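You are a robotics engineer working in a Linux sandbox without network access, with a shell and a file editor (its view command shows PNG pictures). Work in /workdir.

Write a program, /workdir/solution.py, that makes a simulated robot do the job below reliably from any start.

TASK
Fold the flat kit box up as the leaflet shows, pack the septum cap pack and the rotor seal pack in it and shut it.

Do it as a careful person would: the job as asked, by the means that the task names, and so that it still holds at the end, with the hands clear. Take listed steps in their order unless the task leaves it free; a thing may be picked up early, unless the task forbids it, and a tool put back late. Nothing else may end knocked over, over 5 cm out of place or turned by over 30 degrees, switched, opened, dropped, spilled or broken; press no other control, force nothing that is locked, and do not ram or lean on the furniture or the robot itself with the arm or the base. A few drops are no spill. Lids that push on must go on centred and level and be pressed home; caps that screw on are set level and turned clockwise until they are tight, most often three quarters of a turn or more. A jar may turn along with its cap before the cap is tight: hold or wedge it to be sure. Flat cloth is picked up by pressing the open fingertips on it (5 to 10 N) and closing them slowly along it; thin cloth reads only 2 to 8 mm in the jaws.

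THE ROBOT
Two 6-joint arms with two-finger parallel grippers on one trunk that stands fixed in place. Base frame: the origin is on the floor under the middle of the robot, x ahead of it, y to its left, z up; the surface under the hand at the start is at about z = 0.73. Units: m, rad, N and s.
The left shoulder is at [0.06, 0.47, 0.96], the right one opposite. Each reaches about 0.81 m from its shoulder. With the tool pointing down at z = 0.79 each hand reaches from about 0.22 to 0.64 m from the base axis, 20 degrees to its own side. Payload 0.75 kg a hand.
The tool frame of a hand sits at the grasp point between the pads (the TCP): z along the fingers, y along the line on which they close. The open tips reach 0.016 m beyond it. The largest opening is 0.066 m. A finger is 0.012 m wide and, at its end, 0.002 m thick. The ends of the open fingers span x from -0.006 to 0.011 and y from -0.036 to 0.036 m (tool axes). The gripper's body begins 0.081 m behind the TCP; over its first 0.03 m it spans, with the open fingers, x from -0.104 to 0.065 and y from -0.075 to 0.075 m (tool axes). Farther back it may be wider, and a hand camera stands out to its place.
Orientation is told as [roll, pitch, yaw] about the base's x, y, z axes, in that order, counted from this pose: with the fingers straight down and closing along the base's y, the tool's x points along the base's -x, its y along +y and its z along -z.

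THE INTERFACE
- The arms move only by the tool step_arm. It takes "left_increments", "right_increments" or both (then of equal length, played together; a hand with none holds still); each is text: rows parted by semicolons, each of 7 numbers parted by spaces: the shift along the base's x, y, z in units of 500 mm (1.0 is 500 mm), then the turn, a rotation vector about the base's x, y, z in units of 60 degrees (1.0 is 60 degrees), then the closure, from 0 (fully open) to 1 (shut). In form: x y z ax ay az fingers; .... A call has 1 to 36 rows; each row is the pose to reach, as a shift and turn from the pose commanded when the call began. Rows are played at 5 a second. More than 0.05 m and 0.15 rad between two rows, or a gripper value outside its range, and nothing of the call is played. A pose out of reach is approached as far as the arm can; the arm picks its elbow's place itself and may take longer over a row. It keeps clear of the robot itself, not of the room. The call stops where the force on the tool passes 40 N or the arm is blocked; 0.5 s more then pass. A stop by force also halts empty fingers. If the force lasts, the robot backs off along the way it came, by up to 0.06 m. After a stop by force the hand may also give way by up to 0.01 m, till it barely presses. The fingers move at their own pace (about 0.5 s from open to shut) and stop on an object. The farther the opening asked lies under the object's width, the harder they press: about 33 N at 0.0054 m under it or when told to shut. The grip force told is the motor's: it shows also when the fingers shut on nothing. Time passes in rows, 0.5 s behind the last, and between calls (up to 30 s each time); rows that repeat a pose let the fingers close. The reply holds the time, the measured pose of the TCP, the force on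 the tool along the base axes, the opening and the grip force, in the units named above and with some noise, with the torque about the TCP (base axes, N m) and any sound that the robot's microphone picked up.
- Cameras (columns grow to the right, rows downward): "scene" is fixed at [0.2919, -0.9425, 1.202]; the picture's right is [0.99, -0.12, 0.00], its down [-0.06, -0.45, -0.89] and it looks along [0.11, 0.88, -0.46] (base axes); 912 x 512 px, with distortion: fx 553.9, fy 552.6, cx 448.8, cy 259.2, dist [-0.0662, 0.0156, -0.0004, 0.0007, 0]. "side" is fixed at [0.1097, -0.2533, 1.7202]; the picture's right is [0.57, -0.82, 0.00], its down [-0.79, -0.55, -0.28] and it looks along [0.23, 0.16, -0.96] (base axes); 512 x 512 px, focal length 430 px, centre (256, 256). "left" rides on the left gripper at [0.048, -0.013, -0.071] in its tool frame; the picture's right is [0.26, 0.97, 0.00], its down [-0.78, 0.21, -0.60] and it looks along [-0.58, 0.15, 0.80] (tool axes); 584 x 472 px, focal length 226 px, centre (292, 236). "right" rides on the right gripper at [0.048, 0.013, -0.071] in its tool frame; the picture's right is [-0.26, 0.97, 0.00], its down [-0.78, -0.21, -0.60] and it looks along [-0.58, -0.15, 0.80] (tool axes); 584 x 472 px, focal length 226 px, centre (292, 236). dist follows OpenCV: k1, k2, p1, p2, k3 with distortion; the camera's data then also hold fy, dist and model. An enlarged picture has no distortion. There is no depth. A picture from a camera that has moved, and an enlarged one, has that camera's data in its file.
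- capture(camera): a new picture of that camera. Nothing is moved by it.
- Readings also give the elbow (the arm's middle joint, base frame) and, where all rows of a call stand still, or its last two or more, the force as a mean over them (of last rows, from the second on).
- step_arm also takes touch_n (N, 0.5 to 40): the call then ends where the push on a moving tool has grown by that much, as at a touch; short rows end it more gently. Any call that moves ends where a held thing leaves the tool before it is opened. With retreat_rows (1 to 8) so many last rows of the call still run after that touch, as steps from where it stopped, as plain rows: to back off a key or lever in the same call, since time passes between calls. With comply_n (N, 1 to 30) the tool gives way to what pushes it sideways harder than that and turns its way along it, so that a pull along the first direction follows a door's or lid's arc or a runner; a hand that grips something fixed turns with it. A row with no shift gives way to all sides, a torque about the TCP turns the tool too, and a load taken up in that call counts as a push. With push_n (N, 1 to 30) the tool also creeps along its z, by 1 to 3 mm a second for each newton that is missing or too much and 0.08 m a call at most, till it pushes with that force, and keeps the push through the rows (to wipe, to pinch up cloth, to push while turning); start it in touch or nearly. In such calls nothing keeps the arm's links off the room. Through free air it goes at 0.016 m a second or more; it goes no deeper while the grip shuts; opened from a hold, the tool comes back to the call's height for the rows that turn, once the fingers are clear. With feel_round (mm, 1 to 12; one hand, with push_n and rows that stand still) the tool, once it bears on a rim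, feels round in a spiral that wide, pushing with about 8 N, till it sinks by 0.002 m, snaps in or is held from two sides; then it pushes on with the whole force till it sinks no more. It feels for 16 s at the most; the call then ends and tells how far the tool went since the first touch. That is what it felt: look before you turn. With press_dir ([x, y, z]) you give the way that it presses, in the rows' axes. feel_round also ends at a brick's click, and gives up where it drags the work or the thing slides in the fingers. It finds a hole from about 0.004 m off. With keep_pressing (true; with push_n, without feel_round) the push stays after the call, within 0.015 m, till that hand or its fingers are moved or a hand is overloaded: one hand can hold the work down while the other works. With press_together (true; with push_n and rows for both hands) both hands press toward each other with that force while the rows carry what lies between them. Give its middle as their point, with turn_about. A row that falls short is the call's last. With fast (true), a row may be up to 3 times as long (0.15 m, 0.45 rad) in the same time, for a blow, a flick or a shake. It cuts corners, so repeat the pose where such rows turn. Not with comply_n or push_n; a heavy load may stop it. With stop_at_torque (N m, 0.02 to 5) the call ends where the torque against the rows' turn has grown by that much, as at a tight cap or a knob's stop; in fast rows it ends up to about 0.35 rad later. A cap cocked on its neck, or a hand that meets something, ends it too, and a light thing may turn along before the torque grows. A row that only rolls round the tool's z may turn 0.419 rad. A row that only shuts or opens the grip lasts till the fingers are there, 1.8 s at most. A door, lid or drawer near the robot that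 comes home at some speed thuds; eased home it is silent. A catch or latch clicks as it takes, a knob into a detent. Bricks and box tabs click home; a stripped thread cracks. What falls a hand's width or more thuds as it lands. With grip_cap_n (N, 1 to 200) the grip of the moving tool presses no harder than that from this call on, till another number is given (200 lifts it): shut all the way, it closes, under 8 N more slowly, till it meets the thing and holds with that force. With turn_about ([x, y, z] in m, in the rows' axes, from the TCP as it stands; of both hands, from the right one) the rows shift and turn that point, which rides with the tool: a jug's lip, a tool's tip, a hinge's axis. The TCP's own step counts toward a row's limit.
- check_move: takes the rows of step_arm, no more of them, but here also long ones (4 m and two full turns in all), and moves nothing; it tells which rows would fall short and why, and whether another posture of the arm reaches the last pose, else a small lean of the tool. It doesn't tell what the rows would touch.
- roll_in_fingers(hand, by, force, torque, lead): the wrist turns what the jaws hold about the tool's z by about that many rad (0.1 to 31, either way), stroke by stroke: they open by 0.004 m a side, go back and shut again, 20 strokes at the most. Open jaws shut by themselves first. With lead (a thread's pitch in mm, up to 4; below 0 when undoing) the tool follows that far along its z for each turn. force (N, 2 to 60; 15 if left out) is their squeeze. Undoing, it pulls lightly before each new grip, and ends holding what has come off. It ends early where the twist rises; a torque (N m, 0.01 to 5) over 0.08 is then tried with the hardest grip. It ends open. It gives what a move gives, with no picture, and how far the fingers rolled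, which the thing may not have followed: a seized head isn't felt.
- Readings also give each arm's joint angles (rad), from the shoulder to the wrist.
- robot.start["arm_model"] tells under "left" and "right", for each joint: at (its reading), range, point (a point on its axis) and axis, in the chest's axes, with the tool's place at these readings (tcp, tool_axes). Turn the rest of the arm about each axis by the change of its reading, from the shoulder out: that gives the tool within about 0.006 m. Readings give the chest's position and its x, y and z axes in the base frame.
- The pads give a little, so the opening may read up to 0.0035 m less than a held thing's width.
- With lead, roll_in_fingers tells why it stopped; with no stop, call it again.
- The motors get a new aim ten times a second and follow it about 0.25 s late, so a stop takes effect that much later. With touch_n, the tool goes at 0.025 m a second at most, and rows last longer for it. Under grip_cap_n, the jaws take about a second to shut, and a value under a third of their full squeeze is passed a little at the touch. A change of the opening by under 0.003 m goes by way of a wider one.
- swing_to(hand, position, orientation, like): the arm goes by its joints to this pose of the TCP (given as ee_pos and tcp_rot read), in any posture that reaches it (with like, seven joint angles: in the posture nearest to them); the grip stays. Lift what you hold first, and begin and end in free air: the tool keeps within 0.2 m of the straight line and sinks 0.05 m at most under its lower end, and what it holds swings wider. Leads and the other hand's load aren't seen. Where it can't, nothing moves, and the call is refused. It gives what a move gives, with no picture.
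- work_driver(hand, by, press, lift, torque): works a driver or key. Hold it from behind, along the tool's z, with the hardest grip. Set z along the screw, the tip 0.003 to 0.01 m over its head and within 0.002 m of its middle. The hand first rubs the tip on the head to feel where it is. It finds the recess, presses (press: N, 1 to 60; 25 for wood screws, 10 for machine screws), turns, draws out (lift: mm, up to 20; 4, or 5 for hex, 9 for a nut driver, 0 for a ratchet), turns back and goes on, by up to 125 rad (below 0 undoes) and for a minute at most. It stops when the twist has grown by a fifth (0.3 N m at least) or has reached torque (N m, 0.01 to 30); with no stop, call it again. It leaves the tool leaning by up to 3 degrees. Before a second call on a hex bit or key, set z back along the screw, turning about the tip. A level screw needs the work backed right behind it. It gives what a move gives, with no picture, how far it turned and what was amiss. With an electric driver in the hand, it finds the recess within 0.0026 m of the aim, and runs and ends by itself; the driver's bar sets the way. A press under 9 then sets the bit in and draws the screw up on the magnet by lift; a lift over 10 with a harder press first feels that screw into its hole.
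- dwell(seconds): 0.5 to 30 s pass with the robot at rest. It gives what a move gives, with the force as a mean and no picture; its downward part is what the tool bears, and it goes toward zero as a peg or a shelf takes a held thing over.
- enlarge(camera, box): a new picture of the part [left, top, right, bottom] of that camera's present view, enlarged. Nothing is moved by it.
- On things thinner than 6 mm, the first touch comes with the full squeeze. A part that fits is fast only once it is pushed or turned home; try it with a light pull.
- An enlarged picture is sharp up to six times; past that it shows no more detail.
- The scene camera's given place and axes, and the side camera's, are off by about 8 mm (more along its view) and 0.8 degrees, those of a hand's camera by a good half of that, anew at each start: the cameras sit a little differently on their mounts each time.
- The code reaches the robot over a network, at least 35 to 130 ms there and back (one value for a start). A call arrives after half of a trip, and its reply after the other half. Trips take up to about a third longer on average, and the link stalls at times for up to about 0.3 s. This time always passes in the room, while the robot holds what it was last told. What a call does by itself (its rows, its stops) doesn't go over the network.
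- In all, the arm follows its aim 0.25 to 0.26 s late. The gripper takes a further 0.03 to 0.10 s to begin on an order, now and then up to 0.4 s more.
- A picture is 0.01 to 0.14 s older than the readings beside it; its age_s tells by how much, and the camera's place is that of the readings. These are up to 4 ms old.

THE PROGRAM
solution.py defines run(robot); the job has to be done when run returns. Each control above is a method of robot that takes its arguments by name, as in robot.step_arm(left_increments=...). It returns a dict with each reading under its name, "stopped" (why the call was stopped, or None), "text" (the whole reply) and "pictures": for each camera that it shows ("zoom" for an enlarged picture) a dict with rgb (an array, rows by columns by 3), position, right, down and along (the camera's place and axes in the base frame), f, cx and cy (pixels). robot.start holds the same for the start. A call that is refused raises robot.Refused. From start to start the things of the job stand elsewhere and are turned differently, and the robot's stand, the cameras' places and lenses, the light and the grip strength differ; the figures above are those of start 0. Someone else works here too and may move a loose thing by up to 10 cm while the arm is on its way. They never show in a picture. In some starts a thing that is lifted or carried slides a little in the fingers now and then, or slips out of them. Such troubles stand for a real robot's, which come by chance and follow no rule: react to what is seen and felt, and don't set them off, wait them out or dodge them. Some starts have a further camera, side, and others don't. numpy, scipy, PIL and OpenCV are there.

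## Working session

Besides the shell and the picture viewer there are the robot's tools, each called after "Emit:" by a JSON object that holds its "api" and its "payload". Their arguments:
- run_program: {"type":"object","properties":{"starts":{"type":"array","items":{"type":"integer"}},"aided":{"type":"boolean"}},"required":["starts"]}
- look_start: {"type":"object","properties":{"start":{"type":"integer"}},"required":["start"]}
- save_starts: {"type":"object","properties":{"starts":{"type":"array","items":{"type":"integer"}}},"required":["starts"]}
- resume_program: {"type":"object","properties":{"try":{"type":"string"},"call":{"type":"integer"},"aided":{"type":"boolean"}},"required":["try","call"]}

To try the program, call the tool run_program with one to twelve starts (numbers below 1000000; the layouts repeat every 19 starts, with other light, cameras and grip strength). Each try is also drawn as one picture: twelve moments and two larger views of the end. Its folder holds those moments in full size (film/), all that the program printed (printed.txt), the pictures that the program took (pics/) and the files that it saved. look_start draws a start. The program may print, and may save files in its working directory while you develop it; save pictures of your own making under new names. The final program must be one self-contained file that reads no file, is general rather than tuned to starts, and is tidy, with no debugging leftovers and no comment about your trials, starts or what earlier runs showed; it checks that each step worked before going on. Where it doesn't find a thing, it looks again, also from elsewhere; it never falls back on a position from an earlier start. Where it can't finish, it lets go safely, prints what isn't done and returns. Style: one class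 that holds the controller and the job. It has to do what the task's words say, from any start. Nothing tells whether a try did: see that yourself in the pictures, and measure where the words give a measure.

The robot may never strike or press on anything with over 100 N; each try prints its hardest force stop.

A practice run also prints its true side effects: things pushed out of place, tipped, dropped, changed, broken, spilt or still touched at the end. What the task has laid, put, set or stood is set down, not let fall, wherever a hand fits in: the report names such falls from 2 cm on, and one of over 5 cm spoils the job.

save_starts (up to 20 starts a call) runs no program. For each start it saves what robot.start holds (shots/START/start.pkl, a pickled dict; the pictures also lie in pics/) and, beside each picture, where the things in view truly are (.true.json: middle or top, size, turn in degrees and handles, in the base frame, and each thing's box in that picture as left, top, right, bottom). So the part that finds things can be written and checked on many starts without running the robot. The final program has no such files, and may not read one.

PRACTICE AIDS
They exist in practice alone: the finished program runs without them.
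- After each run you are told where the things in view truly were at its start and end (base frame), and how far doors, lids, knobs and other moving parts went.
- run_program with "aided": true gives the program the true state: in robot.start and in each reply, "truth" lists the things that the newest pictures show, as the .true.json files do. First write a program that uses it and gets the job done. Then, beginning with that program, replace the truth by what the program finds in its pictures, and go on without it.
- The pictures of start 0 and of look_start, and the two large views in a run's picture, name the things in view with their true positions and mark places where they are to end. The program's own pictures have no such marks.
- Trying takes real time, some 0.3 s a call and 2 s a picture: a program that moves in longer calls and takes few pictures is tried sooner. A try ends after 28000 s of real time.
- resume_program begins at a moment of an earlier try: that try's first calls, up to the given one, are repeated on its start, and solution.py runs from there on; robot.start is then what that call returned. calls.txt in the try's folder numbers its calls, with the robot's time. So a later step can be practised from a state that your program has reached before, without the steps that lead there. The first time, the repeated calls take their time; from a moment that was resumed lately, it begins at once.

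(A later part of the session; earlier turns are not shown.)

```bash
cd /workdir; grep -h -E "slide_box|drag|40 N" runs/051_start6/trace.txt | grep -v -E "travel|FAIL" | sed -E 's/dR\[[^]]*\] //g; s/w[0-9.]+\/[0-9.]+ g[0-9-]+ //g; s/fold_side\///; s/fold_ear\///;s/slide_box\///' | cut -c1-130 | head -64; sed -n 1,136p dev/sim.py | cut -c1-260
```

```text
54 draw_nearer/drag l at[65 323 25] e[-9  8 -12] F15 box[0 0 -1] 
55 draw_nearer/drag l at[77 312 25] e[-9  5 -10] F11 box[0 0 -1] 
56 draw_nearer/drag l at[73 322 25] e[-9  7 -13] F15 box[0 0 -1] 
57 draw_nearer/drag l at[75 312 25] e[-7  7 -11] F11 box[0 0 -1] 
58 draw_nearer/drag l at[71 320 25] e[-9  7 -12] F15 box[0 0 -1] 
59 draw_nearer/drag l at[62 326 95] e[-2 -4 0] F7 box[0 0 -1] 
67 draw_nearer/drag l at[96 351 25] e[-1 -2 -1] F12 box[0 0 -1] 
68 draw_nearer/drag l at[95 349 95] e[1 -8 -2] F7 box[0 0 -1] 
85 slide_box l at[ 0 140  6] e[1 1 0] F20 box[-1 1 0] 
87 slide_box r at[ 0 -170  6] e[3 -1 0] F19 box[-1 1 0] 
88 drag l at[-53 300  6] e[-3 5 0] F12 r at[-97 -7  6] e[ 8 -13  1] F10 box[-63 142  0] 
#    TEXT 89 stopped in row 2 (left hand): the force on the tool passed its limit at 40 N (the readings are from after the stop); 
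89 drag l at[-53 301  6] e[0 0 0] F10 r at[-92 -17  6] e[0 0 0] F6 box[-63 140  0] 
104 slide_box l at[ 0 140  6] e[1 -1 0] F16 box[0 0 0] 
106 slide_box r at[ 0 -170  6] e[4 1 0] F20 box[0 0 -1] 
107 drag l at[-11 160  6] e[-3 -1 1] F12 r at[-16 -150  6] e[7 -6 1] F9 box[-11 13  0] 
108 drag r at[-26 -141  6] e[ 9 -11  0] F10 box[-13 15 -1] 
109 drag l at[-15 160 76] e[-1 2 1] F7 r at[-16 -153  76] e[2 0 2] F7 box[-13 15  0] 
110 slide_box l at[ 0 155 116] e[0 0 2] F11 r at[ 0 -115 116] e[1 1 3] F10 box[1 -5 0] 
148 slide_box l at[ 0 140  6] e[3 -3 0] F13 box[0 0 -1] 
150 slide_box r at[ 0 -170  6] e[4 2 0] F23 box[0 0 0] 
#    TEXT 151 stopped in row 4 (right hand): the force on the tool passed its limit at 40 N (the readings are from after the stop)
151 drag l at[19 138  6] e[0 0 0] F13 r at[ 16 -165  6] e[0 0 0] F6 box[13 2 0] 
166 slide_box l at[ 0 140  6] e[2 -2 0] F12 box[0 0 0] 
168 slide_box r at[ 0 -170  6] e[5 1 0] F20 box[0 0 -1] 
#    TEXT 169 stopped in row 5 (right hand): the force on the tool passed its limit at 40 N (the readings are from after the stop)
169 drag l at[18 142  6] e[0 0 0] F10 r at[ 16 -164  6] e[0 0 0] F3 box[14 5 0] 
184 slide_box l at[ 0 140  6] e[0 1 -1] F15 box[0 0 -1] 
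186 slide_box r at[ 0 -170  6] e[3 0 0] F16 box[0 0 -1] 
187 drag l at[25 149  6] e[-16 -7  0] F26 r at[ 10 -160  6] e[-1 -9 -1] F29 box[5 1 0] 
188 drag l at[45 158  6] e[-18 -10  0] F25 r at[ 12 -148  6] e[ 5 -14  0] F27 box[19 8 -1] 
189 drag r at[ 1 -146  6] e[11 -13  0] F12 box[19 9 0] 
190 drag l at[27 148 76] e[0 1 -3] F7 r at[ 12 -159  76] e[-1 0 -2] F8 box[18 9 0] 
191 slide_box l at[ 0 155 116] e[2 2 0] F7 r at[ 0 -115 116] e[-3 3 1] F11 box[0 -1 0] 
220 slide_box l at[ 0 110  6] e[1 -1 0] F12 box[0 1 0] 
222 slide_box r at[ 0 -130  6] e[3 2 0] F14 box[0 1 -1] 
223 drag l at[-86 131  6] e[3 6 0] F12 r at[-63 -108  6] e[11 -7 0] F10 box[-45 18  0] 
224 drag l at[-90 121  6] e[8 15 0] F38 r at[-77 -99  6] e[23 -16  1] F14 box[-46 16  0] 
#    TEXT 225 stopped in row 2 (left hand): the force on the tool passed its limit at 40 N (the readings are from after the stop);
225 drag l at[-81 136  5] e[0 0 0] F4 r at[-58 -112  7] e[0 0 0] F2 box[-45 14  0] 
240 slide_box l at[ 0 110  6] e[1 -2 0] F14 box[0 1 0] 
242 slide_box r at[ 0 -130  6] e[2 4 1] F20 box[0 1 -1] 
243 drag l at[-43 116  6] e[2 1 0] F13 r at[-11 -122  6] e[10 -1 1] F15 box[-9 3 0] 
244 drag r at[-24 -120  6] e[15 -5 1] F12 box[-13  2  0] 
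245 drag l at[-43 118 76] e[-1 0 0] F7 r at[-10 -125  76] e[1 1 -1] F7 box[-12  3  0] 
246 slide_box l at[ 0 155 116] e[-2 0 1] F8 r at[ 0 -155 116] e[0 2 0] F7 box[15 -6 0] 
265 slide_box l at[ 0 110  6] e[0 0 -1] F18 box[-1 0 0] 
267 slide_box r at[ 0 -130  6] e[3 2 1] F17 box[-1 0 -1] 
268 drag l at[-27 114  6] e[4 6 0] F13 r at[ 0 -124  6] e[3 2 1] F15 box[-10  6  0] 
269 drag l at[-34 105  6] e[11 14 0] F27 box[-10  6  0] 
270 drag l at[-41 97  6] e[18 22 0] F32 box[-10  6 -1] 
271 drag l at[-48 90  6] e[25 29 0] F38 box[-10  5 -1] 
272 drag l at[-56 83  6] e[34 35 -1] F36 box[-9 5 -1] 
273 drag l at[-65 77  6] e[24 25 0] F11 box[-12  3  0] 
274 drag l at[-49 92  6] e[-2 7 0] F6 box[-12  4  0] 
275 drag l at[-50 98 76] e[-2 0 -2] F8 r at[ 4 -123  76] e[3 3 2] F8 box[-12  5  0] 
276 slide_box l at[ 0 155 116] e[-3 0 -2] F8 r at[ 0 -155 116] e[1 2 0] F8 box[3 0 0] 
#    TEXT 358 stopped in row 24 (left hand): the force on the tool passed its limit at 40 N (the readings are from after the stop)
373 fold_front/slide_box l at[ 0 110  6] e[1 -2 -1] F18 box[0 -5 3] tilt3 front=3
375 fold_front/slide_box r at[ 0 -130  6] e[2 1 1] F18 box[0 -5 0] front=0
376 drag l at[-29 117  6] e[0 -1 1] F11 r at[-15 -123  6] e[2 -2 1] F11 box[-19  0  0] top=2
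377 drag l at[-29 116 76] e[1 -1 0] F7 r at[-13 -125  76] e[1 0 -1] F8 box[-19  0  0] front=8
378 fold_front/slide_box l at[ 0 205 116] e[-3 3 -2] F12 r at[ 0 -115 116] e[-1 1 0] F9 box[3 -7 0] 
#    TEXT 436 stopped in row 1 (left hand): the force on the tool passed its limit at 40 N (the readings are from after the stop);
# rough local physics model with the robot's interface (no pictures)
import sys,os,runpy,mujoco; sys.path.insert(0,'/workdir/dev')
from ctl import *
from scipy.spatial import ConvexHull
S=lambda v:' '.join(f'{x:.6g}' for x in np.ravel(v))
FING=[(x,y,0) for x in(-3.5,8.5) for y in(0,1.5)]+[(x,y,62) for x in(-22,27) for y in(0,24)]+[(x,y,72) for x in(-25,30) for y in(0,24)]+[(x,y,90) for x in(-12,16) for y in(0,22)]
HAND={'rail':((-25,25),(-70,70),(88,125)),'cam':((32,65),(-28,28),(85,110)),'d405':((-108,-58),(-23,23),(113,160)),'neck':((-60,30),(-30,30),(125,216))}
LEN={'front':163,'top':157,'inner':157,'back':162,'lid':154,'flap':143,'side':136,'fear':43,'bear':43,'wing':119}
KH=.03/np.radians(15)/136
def build(pose,ang0={},packs=None,mu=.35):
    A='';W=''
    def panel(n):
        nonlocal A
        par,p,d,poly=PAN[n]; P=np.array(poly,float)
        if n=='inner': P=P[np.abs(P[:,1]-176)>.1]
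        V=np.array([(*q,z) for q in P for z in(0,3)])/1000
        A+=f'<mesh name="{n}" vertex="{S(V)}"/>'; s=f'<geom name="{n}" type="mesh" mesh="{n}" density="170" friction="{mu}"/>'
        if par: k=KH*LEN[n.strip("+-")]; s=f'<joint name="{n}" pos="{S([p[0]/1000,p[1]/1000,.0015])}" axis="{d[1]} {-d[0]} 0" stiffness="{k}" damping="{k*.03}" armature="2e-5" range="-1 3.1"/>'+s
        else: s='<freejoint name="box"/>'+s
        for c in PAN:
            if PAN[c][0]==n: s+=panel(c)
        return f'<body name="{n}"'+(f' pos="{pose[0]} {pose[1]} .73" euler="0 0 {pose[2]}"' if not par else '')+f'>{s}</body>'
    W+=panel('base'); E='';U=''
    for i,(sz,p) in enumerate(zip(((.045,.024,.012),(.039,.021,.011)),packs or((.56,.2,0),(.56,.12,0)))):
        W+=f'<body name="pack{i}" pos="{p[0]} {p[1]} {.73+sz[2]}" euler="0 0 {p[2]}"><freejoint/><geom name="pack{i}" type="box" size="{S(sz)}" mass=".04" friction=".5"/></body>'
    for sy in(1,-1): A+=f'<mesh name="f{sy}" vertex="{S([(x/1e3,sy*y/1e3,.016-h/1e3) for x,y,h in FING])}"/>'
    for h in SH:
        g=SG[h]; J=lambda i,ax:f'<joint name="{h}{i}" axis="{ax}" frictionloss="{BAND[i]*KJ[i]*1.1}" damping="{KJ[i]*.06}" armature="{KJ[i]*.0008}" solreffriction=".004 1" solimpfriction=".9995 .9999 .001"/>'
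        I=lambda m:f'<inertial pos="0 0 .05" mass="{m}" diaginertia=".002 .002 .002"/>'
        H=''.join(f'<geom name="{h}_{n}" type="box" pos="{S([np.mean(x)/1e3,np.mean(y)/1e3,.016-np.mean(z)/1e3])}" size="{S([np.ptp(v)/2e3 for v in(x,y,z)])}" mass=".02"/>' for n,(x,y,z) in HAND.items())
        for sy in(1,-1): H+=f'<body name="{h}f{sy}" gravcomp="1"><joint name="{h}f{sy}" type="slide" axis="0 {sy} 0" range="0 .0335" damping="60" armature=".3"/><geom name="{h}_f{sy}" type="mesh" mesh="f{sy}" mass=".03" friction="1"/></body>'
        b=lambda p:f'<body gravcomp="1" pos="{S(p)}">'
        W+=b(SH[h])+J(0,f'0 0 {g}')+J(1,'0 1 0')+I(.8)+b([.06,0,.3])+J(2,'0 1 0')+I(.5)+f'<geom name="{h}_fore" type="capsule" size=".028" fromto="0 0 0 0 0 .29" contype="2" conaffinity="2"/>'+b([0,0,LF])+J(3,f'0 0 {g}')+J(4,'0 1 0')+J(5,f'0 0 {g}')+I(.3)+f'<b
        E+=f'<joint joint1="{h}f1" joint2="{h}f-1" solref=".004 1"/>'
        U+=''.join(f'<position joint="{h}{i}" kp="{KJ[i]}"/>' for i in range(6))+f'<position joint="{h}f1" kp="12000" forcerange="-50 50"/>'
    X=''.join(f'<exclude body1="{h}f1" body2="{h}f-1"/>' for h in SH)
    return mujoco.MjModel.from_xml_string(f'''<mujoco><compiler angle="radian"/><option timestep=".001" cone="elliptic" impratio="10" integrator="implicitfast"/><default><geom solref=".004 1" solimp=".97 .99 .001"/></default><asset>{A}</asset>
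<worldbody><geom name="table" type="box" pos=".6 0 .68" size=".4 1 .05" friction="{mu}"/><geom name="platform" type="box" pos="0 0 .79" size=".18 .7 .04"/>{W}</worldbody><contact>{X}</contact><equality>{E}</equality><actuator>{U}</actuator></mujoco>''')
class Sim:
    class Refused(Exception): pass
    def __init__(s,pose=(.36,-.02,0),rest={},packs=None,mu=.35,err=None,cams=None):
        s.cams=cams
        s.m=build(pose,packs=packs,mu=mu); s.d=mujoco.MjData(s.m); m,d=s.m,s.d; s.N=[n for n in PAN if n!='base']; s.ia=np.array([m.joint(n).qposadr[0] for n in s.N])
        s.rest=np.radians([rest.get(n,0.) for n in s.N]); d.qpos[s.ia]=s.rest; s.ja={h:m.joint(h+'0').qposadr[0] for h in SH}; s.cmd={}; s.frames=[]; s.calls=0; s.latch=False
        s.err={h:np.zeros(6) for h in SH}; s.aim=np.zeros(14); s.touch={}; s.cap_n={}
        for i,h in enumerate(SH):
            p=np.array([.33,-.3*SG[h],.95]); q=ik(h,p,R0); d.qpos[s.ja[h]:s.ja[h]+6]=q; s.aim[i*7:i*7+6]=q; s.cmd[h]=fk(h,q); d.ctrl[i*7:i*7+6]=q
        s.f=s.aim.copy(); mujoco.mj_forward(m,d); s.start=s.out()
        if cams: s.start['pictures']={c:s.picture(c) for c in cams}
    def run(s,T,goal=None):
        m,d=s.m,s.d; n=round(T/.01); a0=s.aim.copy(); goal=a0 if goal is None else goal
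        for k in range(n):
            s.aim=a0+(goal-a0)*(k+1)/n; s.aim[[6,13]]=goal[[6,13]]; s.f+=(s.aim-s.f)*.08; c=s.f.copy()
            for i,h in enumerate(SH): c[i*7:i*7+6]+=sag(c[i*7:i*7+6])+s.err[h]
            d.ctrl[:]=c; a=d.qpos[s.ia]; s.rest+=.02*(np.maximum(0,.6*(a-.21)-s.rest)+.5*np.minimum(0,a+.38-s.rest)); m.qpos_spring[s.ia]=s.rest
            i=[s.N.index(n) for n in('front','top','inner')]
            if not s.latch and np.abs(np.degrees(a[i])-90).max()<25 and abs(np.degrees(a[i]).sum()-270)<6 and abs(np.degrees(a[i[0]])-90)<6: s.latch=True; print('latch',d.time)
            if s.latch:
                m.qpos_spring[s.ia[i]]=np.pi/2
                for n_ in('front','top','inner'): m.jnt_stiffness[m.joint(n_).id]=5; m.dof_damping[m.joint(n_).dofadr[0]]=.1
            mujoco.mj_step(m,d,10)
            if k%5==0:
                f=np.zeros(6)
                for j in range(d.ncon):
                    g=sorted(m.geom(int(x)).name for x in d.contact.geom[j]); hs=[x for x in g if '_' in x]
                    if hs and(len(hs)==2 or any(x[-2:] not in('f1','-1') for x in hs) or 'platform' in g): mujoco.mj_contactForce(m,d,j,f); key=(s.calls+1,*g); s.touch[key]=max(s.touch.get(key,0),f[0])
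    def force(s,h):
        F=np.zeros(3); f=np.zeros(6); m,d=s.m,s.d
        for j in range(d.ncon):
            for sg,g in zip((-1,1),d.contact.geom[j]):
                if m.geom(int(g)).name.startswith(h+'_'): mujoco.mj_contactForce(m,d,j,f); F+=sg*d.contact.frame[j].reshape(3,3).T@f[:3]
        return F
    def out(s,**k):
        m,d=s.m,s.d; r=dict(time_s=d.time,stopped=None,text='',**k)
        for i,h in enumerate(SH):
            q=d.qpos[s.ja[h]:s.ja[h]+6]-s.err[h]; p,R=fk(h,q); r.update({h+'_ee_pos':list(p),h+'_tcp_rot':list(R2rpy(R)),h+'_joint angles':list(np.insert(q,2,0)),h+'_contact_force':list(s.force(h)),h+'_gripper_width':2*d.qpos[s.ja[h]+6],h+'_grip_force':abs(d.a
        R=d.body('base').xmat.reshape(3,3); o=d.body('base').xpos
        T=[dict(name='flat kit box',centre=list(o+R[:,2]*.0015),yaw=np.degrees(np.arctan2(R[1,0],R[0,0]))+180,tilt=round(np.degrees(np.arccos(min(1,R[2,2])))))]
        for n,a in zip(s.N,d.qpos[s.ia]): T.append(dict(name='flat kit box '+TRUE[n],now=np.degrees(a),pivot=list(d.body(n).xpos+d.body(n).xmat.reshape(3,3)@[PIV[n.strip('+-')][0]/1000*(-1 if n[-1]=='-' else 1),PIV[n.strip('+-')][1]/1000,.0015])))
        for i,n in enumerate(('septum cap pack','rotor seal pack')): Q=d.body(f'pack{i}').xmat; T.append(dict(name=n,centre=list(d.body(f'pack{i}').xpos),yaw=np.degrees(np.arctan2(Q[3],Q[0]))))
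        r['truth']=T; return r
    def step_arm(s,**k):
        A={h:np.array([[float(x) for x in r.split()] for r in k[h+'_increments'].split(';')]) for h in SH if h+'_increments' in k}; c0=dict(s.cmd)
        for i,h in enumerate(SH):
            if h in A and 'grip_cap_n' in k: s.m.actuator_forcerange[i*7+6]=np.array([-2,2])*min(25,k['grip_cap_n'])
        for j in range(len(next(iter(A.values())))):
            goal=s.aim.copy()
            for i,h in enumerate(SH):
                if h in A:
                    a=A[h][j]; s.cmd[h]=(c0[h][0]+a[:3]*.5,rv(a[3:6]*np.pi/3)@c0[h][1]); q=ik(h,*s.cmd[h]); assert q is not None and margin(h,*s.cmd[h])>0,('unreachable',h,q)
                    goal[i*7:i*7+6]=q; goal[i*7+6]=.033*(1-a[6])-(.002 if a[6]>.99 else 0)
            s.run(.2,goal)
        s.run(.5); s.calls+=1; return s.out()
    def dwell(s,seconds): s.run(min(seconds,2)); s.calls+=1; return s.out()
    def capture(s,camera): s.calls+=1; return s.out(pictures={camera:s.picture(camera) if s.cams else None})
    def enlarge(s,camera,box): s.calls+=1; return s.out(pictures={'zoom':s.picture(camera,box)})
    def picture(s,cam,box=None):
        m,d=s.m,s.d; P=dict(s.cams[cam]); H,W=P['rgb'].shape[:2]; T=P
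        if cam in SH:
            g=-SG[cam]; ax=np.array([[g*.26,.97,0],[-.78,g*.21,-.6],[-.58,g*.15,.8]]); U,_,V=np.linalg.svd(ax); ax=U@V; q=d.qpos[s.ja[cam]:s.ja[cam]+6]; T=dict(P)
            for D,qq in((P,q-s.err[cam]),(T,q)):
                p,R=fk(cam,qq); D['position']=p+R@[.048,-g*.013,-.071]; D['right'],D['down'],D['along']=ax@R.T
        P.pop('dist',None); P.pop('fy',None)
        if box is not None:
            k=min(6,W/(box[2]-box[0]),H/(box[3]-box[1])); P['f']*=k; P['cx']=(P['cx']-box[0])*k; P['cy']=(P['cy']-box[1])*k; W,H=int((box[2]-box[0])*k),int((box[3]-box[1])*k)
        x,y=np.meshgrid((np.arange(W)+.5-P['cx'])/P['f'],(np.arange(H)+.5-P['cy'])/P['f']); V=x[...,None]*T['right']+y[...,None]*T['down']+T['along']; V/=np.linalg.norm(V,axis=2)[...,None]
        g=np.zeros(W*H,np.int32); D=np.zeros(W*H); Nn=np.zeros(W*H*3); grp=np.array([1,1,1,1,1,0],np.uint8); own=m.geom(cam+'_cam').id if cam in SH else None
        if own: m.geom_group[own]=5
        mujoco.mj_multiRay(m,d,np.array(T['position']),V.ravel(),grp,1,-1,g,D,Nn,W*H,10); Nn=Nn.reshape(-1,3)
        if own: m.geom_group[own]=0
        names=[m.geom(i).name for i in range(m.ngeom)]
        col=np.array([(35,35,38) if '_' in n or n=='platform' else (75,125,90) if n=='table' else (50,90,190) if n=='pack0' else (190,45,40) if n=='pack1' else (215,180,130) for n in names]+[(170,170,175)],float); im=col[g]
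        for i,n in enumerate(names):
            if n in PAN: im[(g==i)&(Nn@d.body(n).xmat.reshape(3,3)[:,2]<.5)]=(170,125,80)
        im=im*(.65+.35*np.clip(Nn@unit([.3,-.3,.9]),0,1))[:,None]
        P['rgb']=cv2.GaussianBlur(im.reshape(H,W,3),(0,0),.7).astype(np.uint8); return P
    def render(s,c,az=-60,el=35,dist=.6,half=.17,W=380,H=300):
        m,d=s.m,s.d; e=np.array([cosd(el)*cosd(az),cosd(el)*sind(az),sind(el)]); r=unit(np.cross([0,0,1],e)); u=np.cross(e,r); o=np.asarray(c,float)+e*dist
        x,y=np.meshgrid(np.linspace(-1,1,W)*half,np.linspace(1,-1,H)*half*H/W); V=x[...,None]*r+y[...,None]*u-e*dist; V/=np.linalg.norm(V,axis=2)[...,None]
        g=np.zeros(W*H,np.int32); D=np.zeros(W*H); Nn=np.zeros(W*H*3); grp=np.array([1,1,1,0,0,0],np.uint8); m.geom_group[m.geom('platform').id]=4
        mujoco.mj_multiRay(m,d,o,V.ravel(),grp,1,-1,g,D,Nn,W*H,10)
        col=np.array([(110,110,190) if n.startswith('left') else (190,120,110) if n.startswith('right') else (90,140,90) if n=='table' else (220,220,220) if 'pack' in n else (90,200,250) if 'ear' in n else (140,200,215) if 'wing' in n or n in('flap','top') els
        im=(col[g]*(.55+.45*np.abs(Nn.reshape(-1,3)@unit([.3,-.5,.8])))[:,None]).reshape(H,W,3); g=g.reshape(H,W); im[(g!=np.roll(g,1,0))|(g!=np.roll(g,1,1))]*=.5
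        return im.astype(np.uint8)
    def snap(s,tag,c,**k):
        im=s.render(c,**k); cv2.putText(im,str(tag),(4,14),0,.5,(0,0,0),1); s.frames.append(im)
    def finish(s,cols=4):
        for k,v in s.touch.items():
            if v>0: print('TOUCH',k,round(v,1))
        F=s.frames
        if F: F=F+[F[0]*0]*(-len(F)%cols); cv2.imwrite('/workdir/tmp/a.png',np.vstack([np.hstack(F[i:i+cols]) for i in range(0,len(F),cols)]))
def local(**k):
    os.makedirs('/workdir/tmp/dry',exist_ok=True); os.chdir('/workdir/tmp/dry'); r=Sim(**k); b=Ctl(r); b.logf=sys.stdout; return r,b
def localjob(view={},c=(0,0,30),**k):
    from job import Job
    os.makedirs('/workdir/tmp/dry',exist_ok=True); os.chdir('/workdir/tmp/dry'); r=Sim(**k); b=Job(r); b.logf=sys.stdout; b.see(); b.snap=lambda tag:r.snap(tag,b.B.p(*c),**view); return r,b
```

```bash
cd /workdir; f(){ sed -E 's/dR\[[^]]*\] //g; s/raise_back\///; s/ +/ /g' | cut -c1-150; }; grep -A32 -m1 -E "^# .*raise the back" runs/051_start10/trace.txt | f; echo; grep -A14 -m1 -E "^# .*raise the back" runs/051_start3/trace.txt | f; echo; grep -B9 -m1 -E "^# .*far side up: fs=74" runs/051_start10/trace.txt | f;  grep -B9 -m1 -E "^# .*fw=96" runs/051_start10/trace.txt | f; grep -B9 -m1 -E "^# .*far side up: fs=19" runs/051_start10/trace.txt | f
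```

```text
# 485 t=806 raise the back wall: [380. 35. 1.]
486 hold/travel l at[34 62 64] e[3 -3 3] F6 w29.8/30.0 g0 box[0 0 0] front=48
487 brace/hold l at[34 62 55] e[1 5 -9] F13 w29.8/30.0 g0 box[0 1 1] tilt1 front=24 fs=79 ffe=61
488 tip_lid_up/travel r at[-76 -212 33] e[0 1 0] F8 w36.1/36.0 g0 box[0 0 1] tilt1 
489 tip_lid_up r at[-76 -212 27] e[1 1 0] F11 w2.0/0.0 g33 box[1 0 0] nw=90
490 tip_lid_up r at[-76 -133 98] e[1 3 3] F16 w2.0/0.0 g33 box[1 1 0] back=7 lid=60
491 tip_lid_up r at[-76 -188 128] e[2 0 1] F6 w36.0/36.0 g0 box[1 1 0] lid=24
492 r at[ 0 -295 116] e[1 0 0] F12 w66.1/66.0 g0 box[1 1 0] tilt1 
# 496 t=824 raise the back wall: front=24 back=7 lid=24 fs=79 ffe=62 nw=90 [381. 36. 1.]
497 sweep_lid/travel r at[-30 -278 58] e[5 0 1] F9 w29.8/30.0 g0 box[0 0 1] tilt1 
499 sweep_lid r at[-30 -18 101] e[11 -13 -3] F20 w29.6/30.0 g0 box[-9 70 34] tilt29 front=72 in=46 back=14 lid=36 fs=70 ffe=82 nfe=82
500 raise_back r at[-30 -144 100] e[-2 -1 -1] F5 w29.7/30.0 g0 box[-14 41 11] tilt10 front=48 in=40 back=2 lid=39 ffe=78 nfe=79
501 raise_back r at[-30 -224 100] e[-3 -1 -1] F12 w29.7/30.0 g0 box[-14 41 0] front=46 lid=32 ffe=76 ns=70
502 r at[ 0 -295 116] e[-4 -2 -2] F8 w65.8/66.0 g0 box[-14 41 0] back=-1
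# 506 t=845 raise the back wall: front=46 back=-1 lid=32 fs=70 ffe=76 ns=70 [366. 76. -3.]
507 sweep_lid/travel r at[-30 -278 51] e[-1 0 1] F8 w29.7/30.0 g0 box[0 0 0] 
509 sweep_lid r at[-30 -18 101] e[5 -5 0] F17 w29.8/30.0 g0 box[-7 39 27] tilt23 front=70 top=11 in=54 back=77 lid=17 ffe=81 fbe=84 fw=90 nfe=81 nbe=8
510 raise_back r at[-30 -144 100] e[-1 -1 -2] F5 w29.8/30.0 g0 box[-8 20 -1] front=46 top=8 in=42 back=33 lid=36 flap=87 ffe=78 fbe=80 nfe=79
511 raise_back r at[-30 -224 100] e[-1 -1 -2] F12 w29.8/30.0 g0 box[-8 20 -1] ns=69 nbe=80
512 r at[ 0 -295 116] e[-1 0 -1] F7 w65.8/66.0 g0 box[-8 20 -1] 
# 516 t=868 raise the back wall: in=42 back=33 lid=36 flap=87 ffe=78 fw=90 ns=69 [359. 96. -11.]
517 sweep_lid/travel r at[-30 -196 79] e[-1 -3 -1] F5 w29.8/30.0 g0 box[0 0 -1] 
518 sweep_lid r at[-30 -18 101] e[4 -3 -1] F19 w29.8/30.0 g0 box[3 18 2] tilt2 front=56 in=47 back=88 flap=89 fs=75 fbe=94 nbe=95 nw=80
519 raise_back r at[-30 -144 100] e[-1 0 -1] F8 w29.8/30.0 g0 box[3 14 -1] back=39 flap=86 fbe=80 nbe=80
520 raise_back r at[-30 -224 100] e[1 2 -1] F12 w29.8/30.0 g0 box[3 12 -1] front=54 in=45 ns=72
521 r at[ 0 -295 116] e[-2 0 -1] F7 w65.7/66.0 g0 box[3 12 -1] 
# 525 t=888 raise the back wall: front=54 in=45 back=38 fs=75 ns=72 nw=80 [364. 107. -10.]
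526 carry/travel l at[100 113 12] e[-2 0 3] F13 w66.3/66.0 g0 box[1 -1 -1] front=37 in=39 ffe=100
527 pack/carry l at[100 113 6] e[0 1 -4] F11 w50.3/0.0 g13 box[ 1 -11 -1] front=34 back=35 lid=34 fs=64 ffe=96
528 pack/carry l at[30 0 68] e[1 2 -5] F10 w50.1/0.0 g16 box[-11 -24 -1] front=43 ffe=79
529 pack/carry l at[30 0 8] e[-2 2 -1] F7 w50.1/0.0 g16 box[-7 -22 -1] 
530 pack/carry l at[30 0 80] e[0 1 -2] F8 w57.3/57.0 g0 box[-8 -22 -1] 
531 l at[ 0 155 116] e[-3 3 -2] F12 w65.6/66.0 g0 r at[ 0 -295 116] e[-2 1 0] F9 w65.7/66.0 g0 box[-8 -22 -1] 

# 537 t=915 raise the back wall: front=28 back=10 lid=21 fs=86 ffe=77 nw=89 [381. 42. -2.]
538 sweep_lid/travel r at[-30 -278 59] e[4 1 3] F7 w29.9/30.0 g0 box[0 0 2] tilt2 
540 sweep_lid r at[-30 -18 101] e[17 -13 -2] F21 w29.7/30.0 g0 box[11 71 35] tilt30 front=55 top=13 in=65 lid=36 fs=69
541 raise_back r at[-30 -144 100] e[-4 1 -1] F4 w29.8/30.0 g0 box[8 80 0] front=50 top=6 in=35 lid=33
542 raise_back r at[-30 -224 100] e[-4 0 -2] F11 w29.8/30.0 g0 box[8 80 0] back=-1
543 r at[ 0 -295 116] e[-3 -2 -2] F6 w65.7/66.0 g0 box[8 80 0] 
# 547 t=938 raise the back wall: front=50 back=-1 lid=33 fs=69 [391. 122. -7.]
548 sweep_lid/travel r at[-30 -277 54] e[0 1 1] F9 w29.6/30.0 g0 box[0 0 0] 
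# TEXT 550 heard: thud
550 sweep_lid r at[-30 -18 101] e[-1 -5 -8] F15 w29.6/30.0 g0 box[ 0 115 3] tilt4 back=5 lid=71 fs=67 fbe=35 fw=77
551 raise_back r at[-30 -144 100] e[-3 -3 -5] F13 w29.6/30.0 g0 box[ 6 117 0] back=-0 lid=33 fbe=58
552 raise_back r at[-30 -224 100] e[-3 -1 -3] F13 w29.6/30.0 g0 box[ 6 117 0] 
553 r at[ 0 -295 116] e[-3 -2 -2] F7 w66.0/66.0 g0 box[ 6 117 0] 
# 557 t=963 raise the back wall: fs=67 fbe=58 fw=77 [411. 237. -17.]
558 sweep_lid/travel r at[-30 -277 54] e[-1 0 -2] F9 w29.6/30.0 g0 box[0 0 0] 

# 97 t=161 fold the far side up: fs=19 [346. -74. 1.]
98 hold/travel l at[-18 55 16] e[3 -2 1] F10 w65.6/66.0 g0 box[0 0 -1] 
99 fold_side/hold l at[-18 55 7] e[2 -2 1] F19 w65.5/66.0 g0 box[0 0 -1] 
100 turn_over/travel r at[99 -32 15] e[0 0 1] F5 w66.0/66.0 g0 box[0 0 -1] 
101 fold_side/turn_over r at[41 -32 28] e[-1 2 2] F11 w34.7/35.1 g0 box[-1 0 -1] fs=135
102 turn_over/insist r at[41 -32 28] e[-3 1 -1] F14 w34.7/35.1 g0 box[-1 0 -1] fs=138 ffe=-5 fbe=-5
103 turn_over/insist r at[41 -32 28] e[-3 2 0] F13 w34.6/35.1 g0 box[-1 0 -1] ffe=-8 fbe=-8
104 fold_side/turn_over r at[71 -32 74] e[2 -1 -1] F8 w65.6/66.0 g0 box[-1 0 -1] fs=74 ffe=-1 fbe=-1
105 r at[ 0 -135 116] e[1 1 -3] F12 w65.6/66.0 g0 box[-1 0 -1] 
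# 109 t=181 fold the far side up: fs=74 [345. -74. 1.]
# 376 t=635 fold the far wing up: fw=21 [357. 35. -0.]
377 hold/travel l at[-25 -143 15] e[0 -2 3] F12 w65.7/66.0 g0 box[0 0 0] 
378 fold_on_lid/hold l at[-25 -143 6] e[0 0 0] F22 w65.9/66.0 g1 box[0 0 0] 
379 turn_over/travel r at[ 86 -200 14] e[1 0 -1] F5 w65.7/66.0 g0 box[0 0 -1] 
380 fold_on_lid/turn_over r at[ 36 -200 9] e[-7 3 -1] F14 w33.9/34.5 g0 box[0 0 0] fw=172
381 turn_over/insist r at[ 36 -200 9] e[-7 3 -1] F16 w33.6/34.5 g0 box[0 0 0] 
382 turn_over/insist r at[ 36 -200 9] e[-7 3 -1] F20 w32.6/34.5 g0 box[0 0 0] 
383 fold_on_lid/turn_over r at[ 66 -200 74] e[0 0 0] F6 w66.0/66.0 g0 box[0 0 0] fw=96
384 r at[ 0 -295 116] e[-1 0 -1] F12 w66.0/66.0 g0 box[0 0 0] 
# 388 t=658 fold the far wing up: fw=96 [357. 35. -1.]
82 fold_side/slide_box l at[ 0 155 116] e[1 -2 0] F4 w65.6/66.0 g0 r at[ 0 -115 116] e[1 1 1] F10 w66.1/66.0 g0 box[4 0 0] 
# 86 t=144 fold the far side up: [359. -70. 2.]
87 fold_side/stand_aside l at[ 0 225 116] e[0 -2 -1] F14 w65.6/66.0 g0 box[0 0 0] 
88 crease/travel r at[100 -32 8] e[0 -1 -1] F6 w66.1/66.0 g0 box[0 0 0] 
89 fold_side/crease r at[100 -32 1] e[1 0 -2] F25 w65.8/66.0 g0 box[0 1 -1] 
90 fold_side/crease r at[98 -32 1] e[1 -1 -3] F14 w61.7/0.0 g9 box[1 1 -1] 
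91 fold_side/crease r at[92 -32 20] e[-3 -4 -5] F8 w45.0/0.0 g0 box[-8 -2 -1] fs=19
92 fold_side/crease r at[92 -32 50] e[-1 -4 -3] F12 w66.0/66.0 g0 box[-13 -4 -1] 
93 l at[ 0 155 116] e[1 -3 1] F10 w65.6/66.0 g0 r at[ 0 -115 116] e[-2 0 -1] F13 w66.0/66.0 g0 box[-13 -4 -1] 
# 97 t=161 fold the far side up: fs=19 [346. -74. 1.]
```

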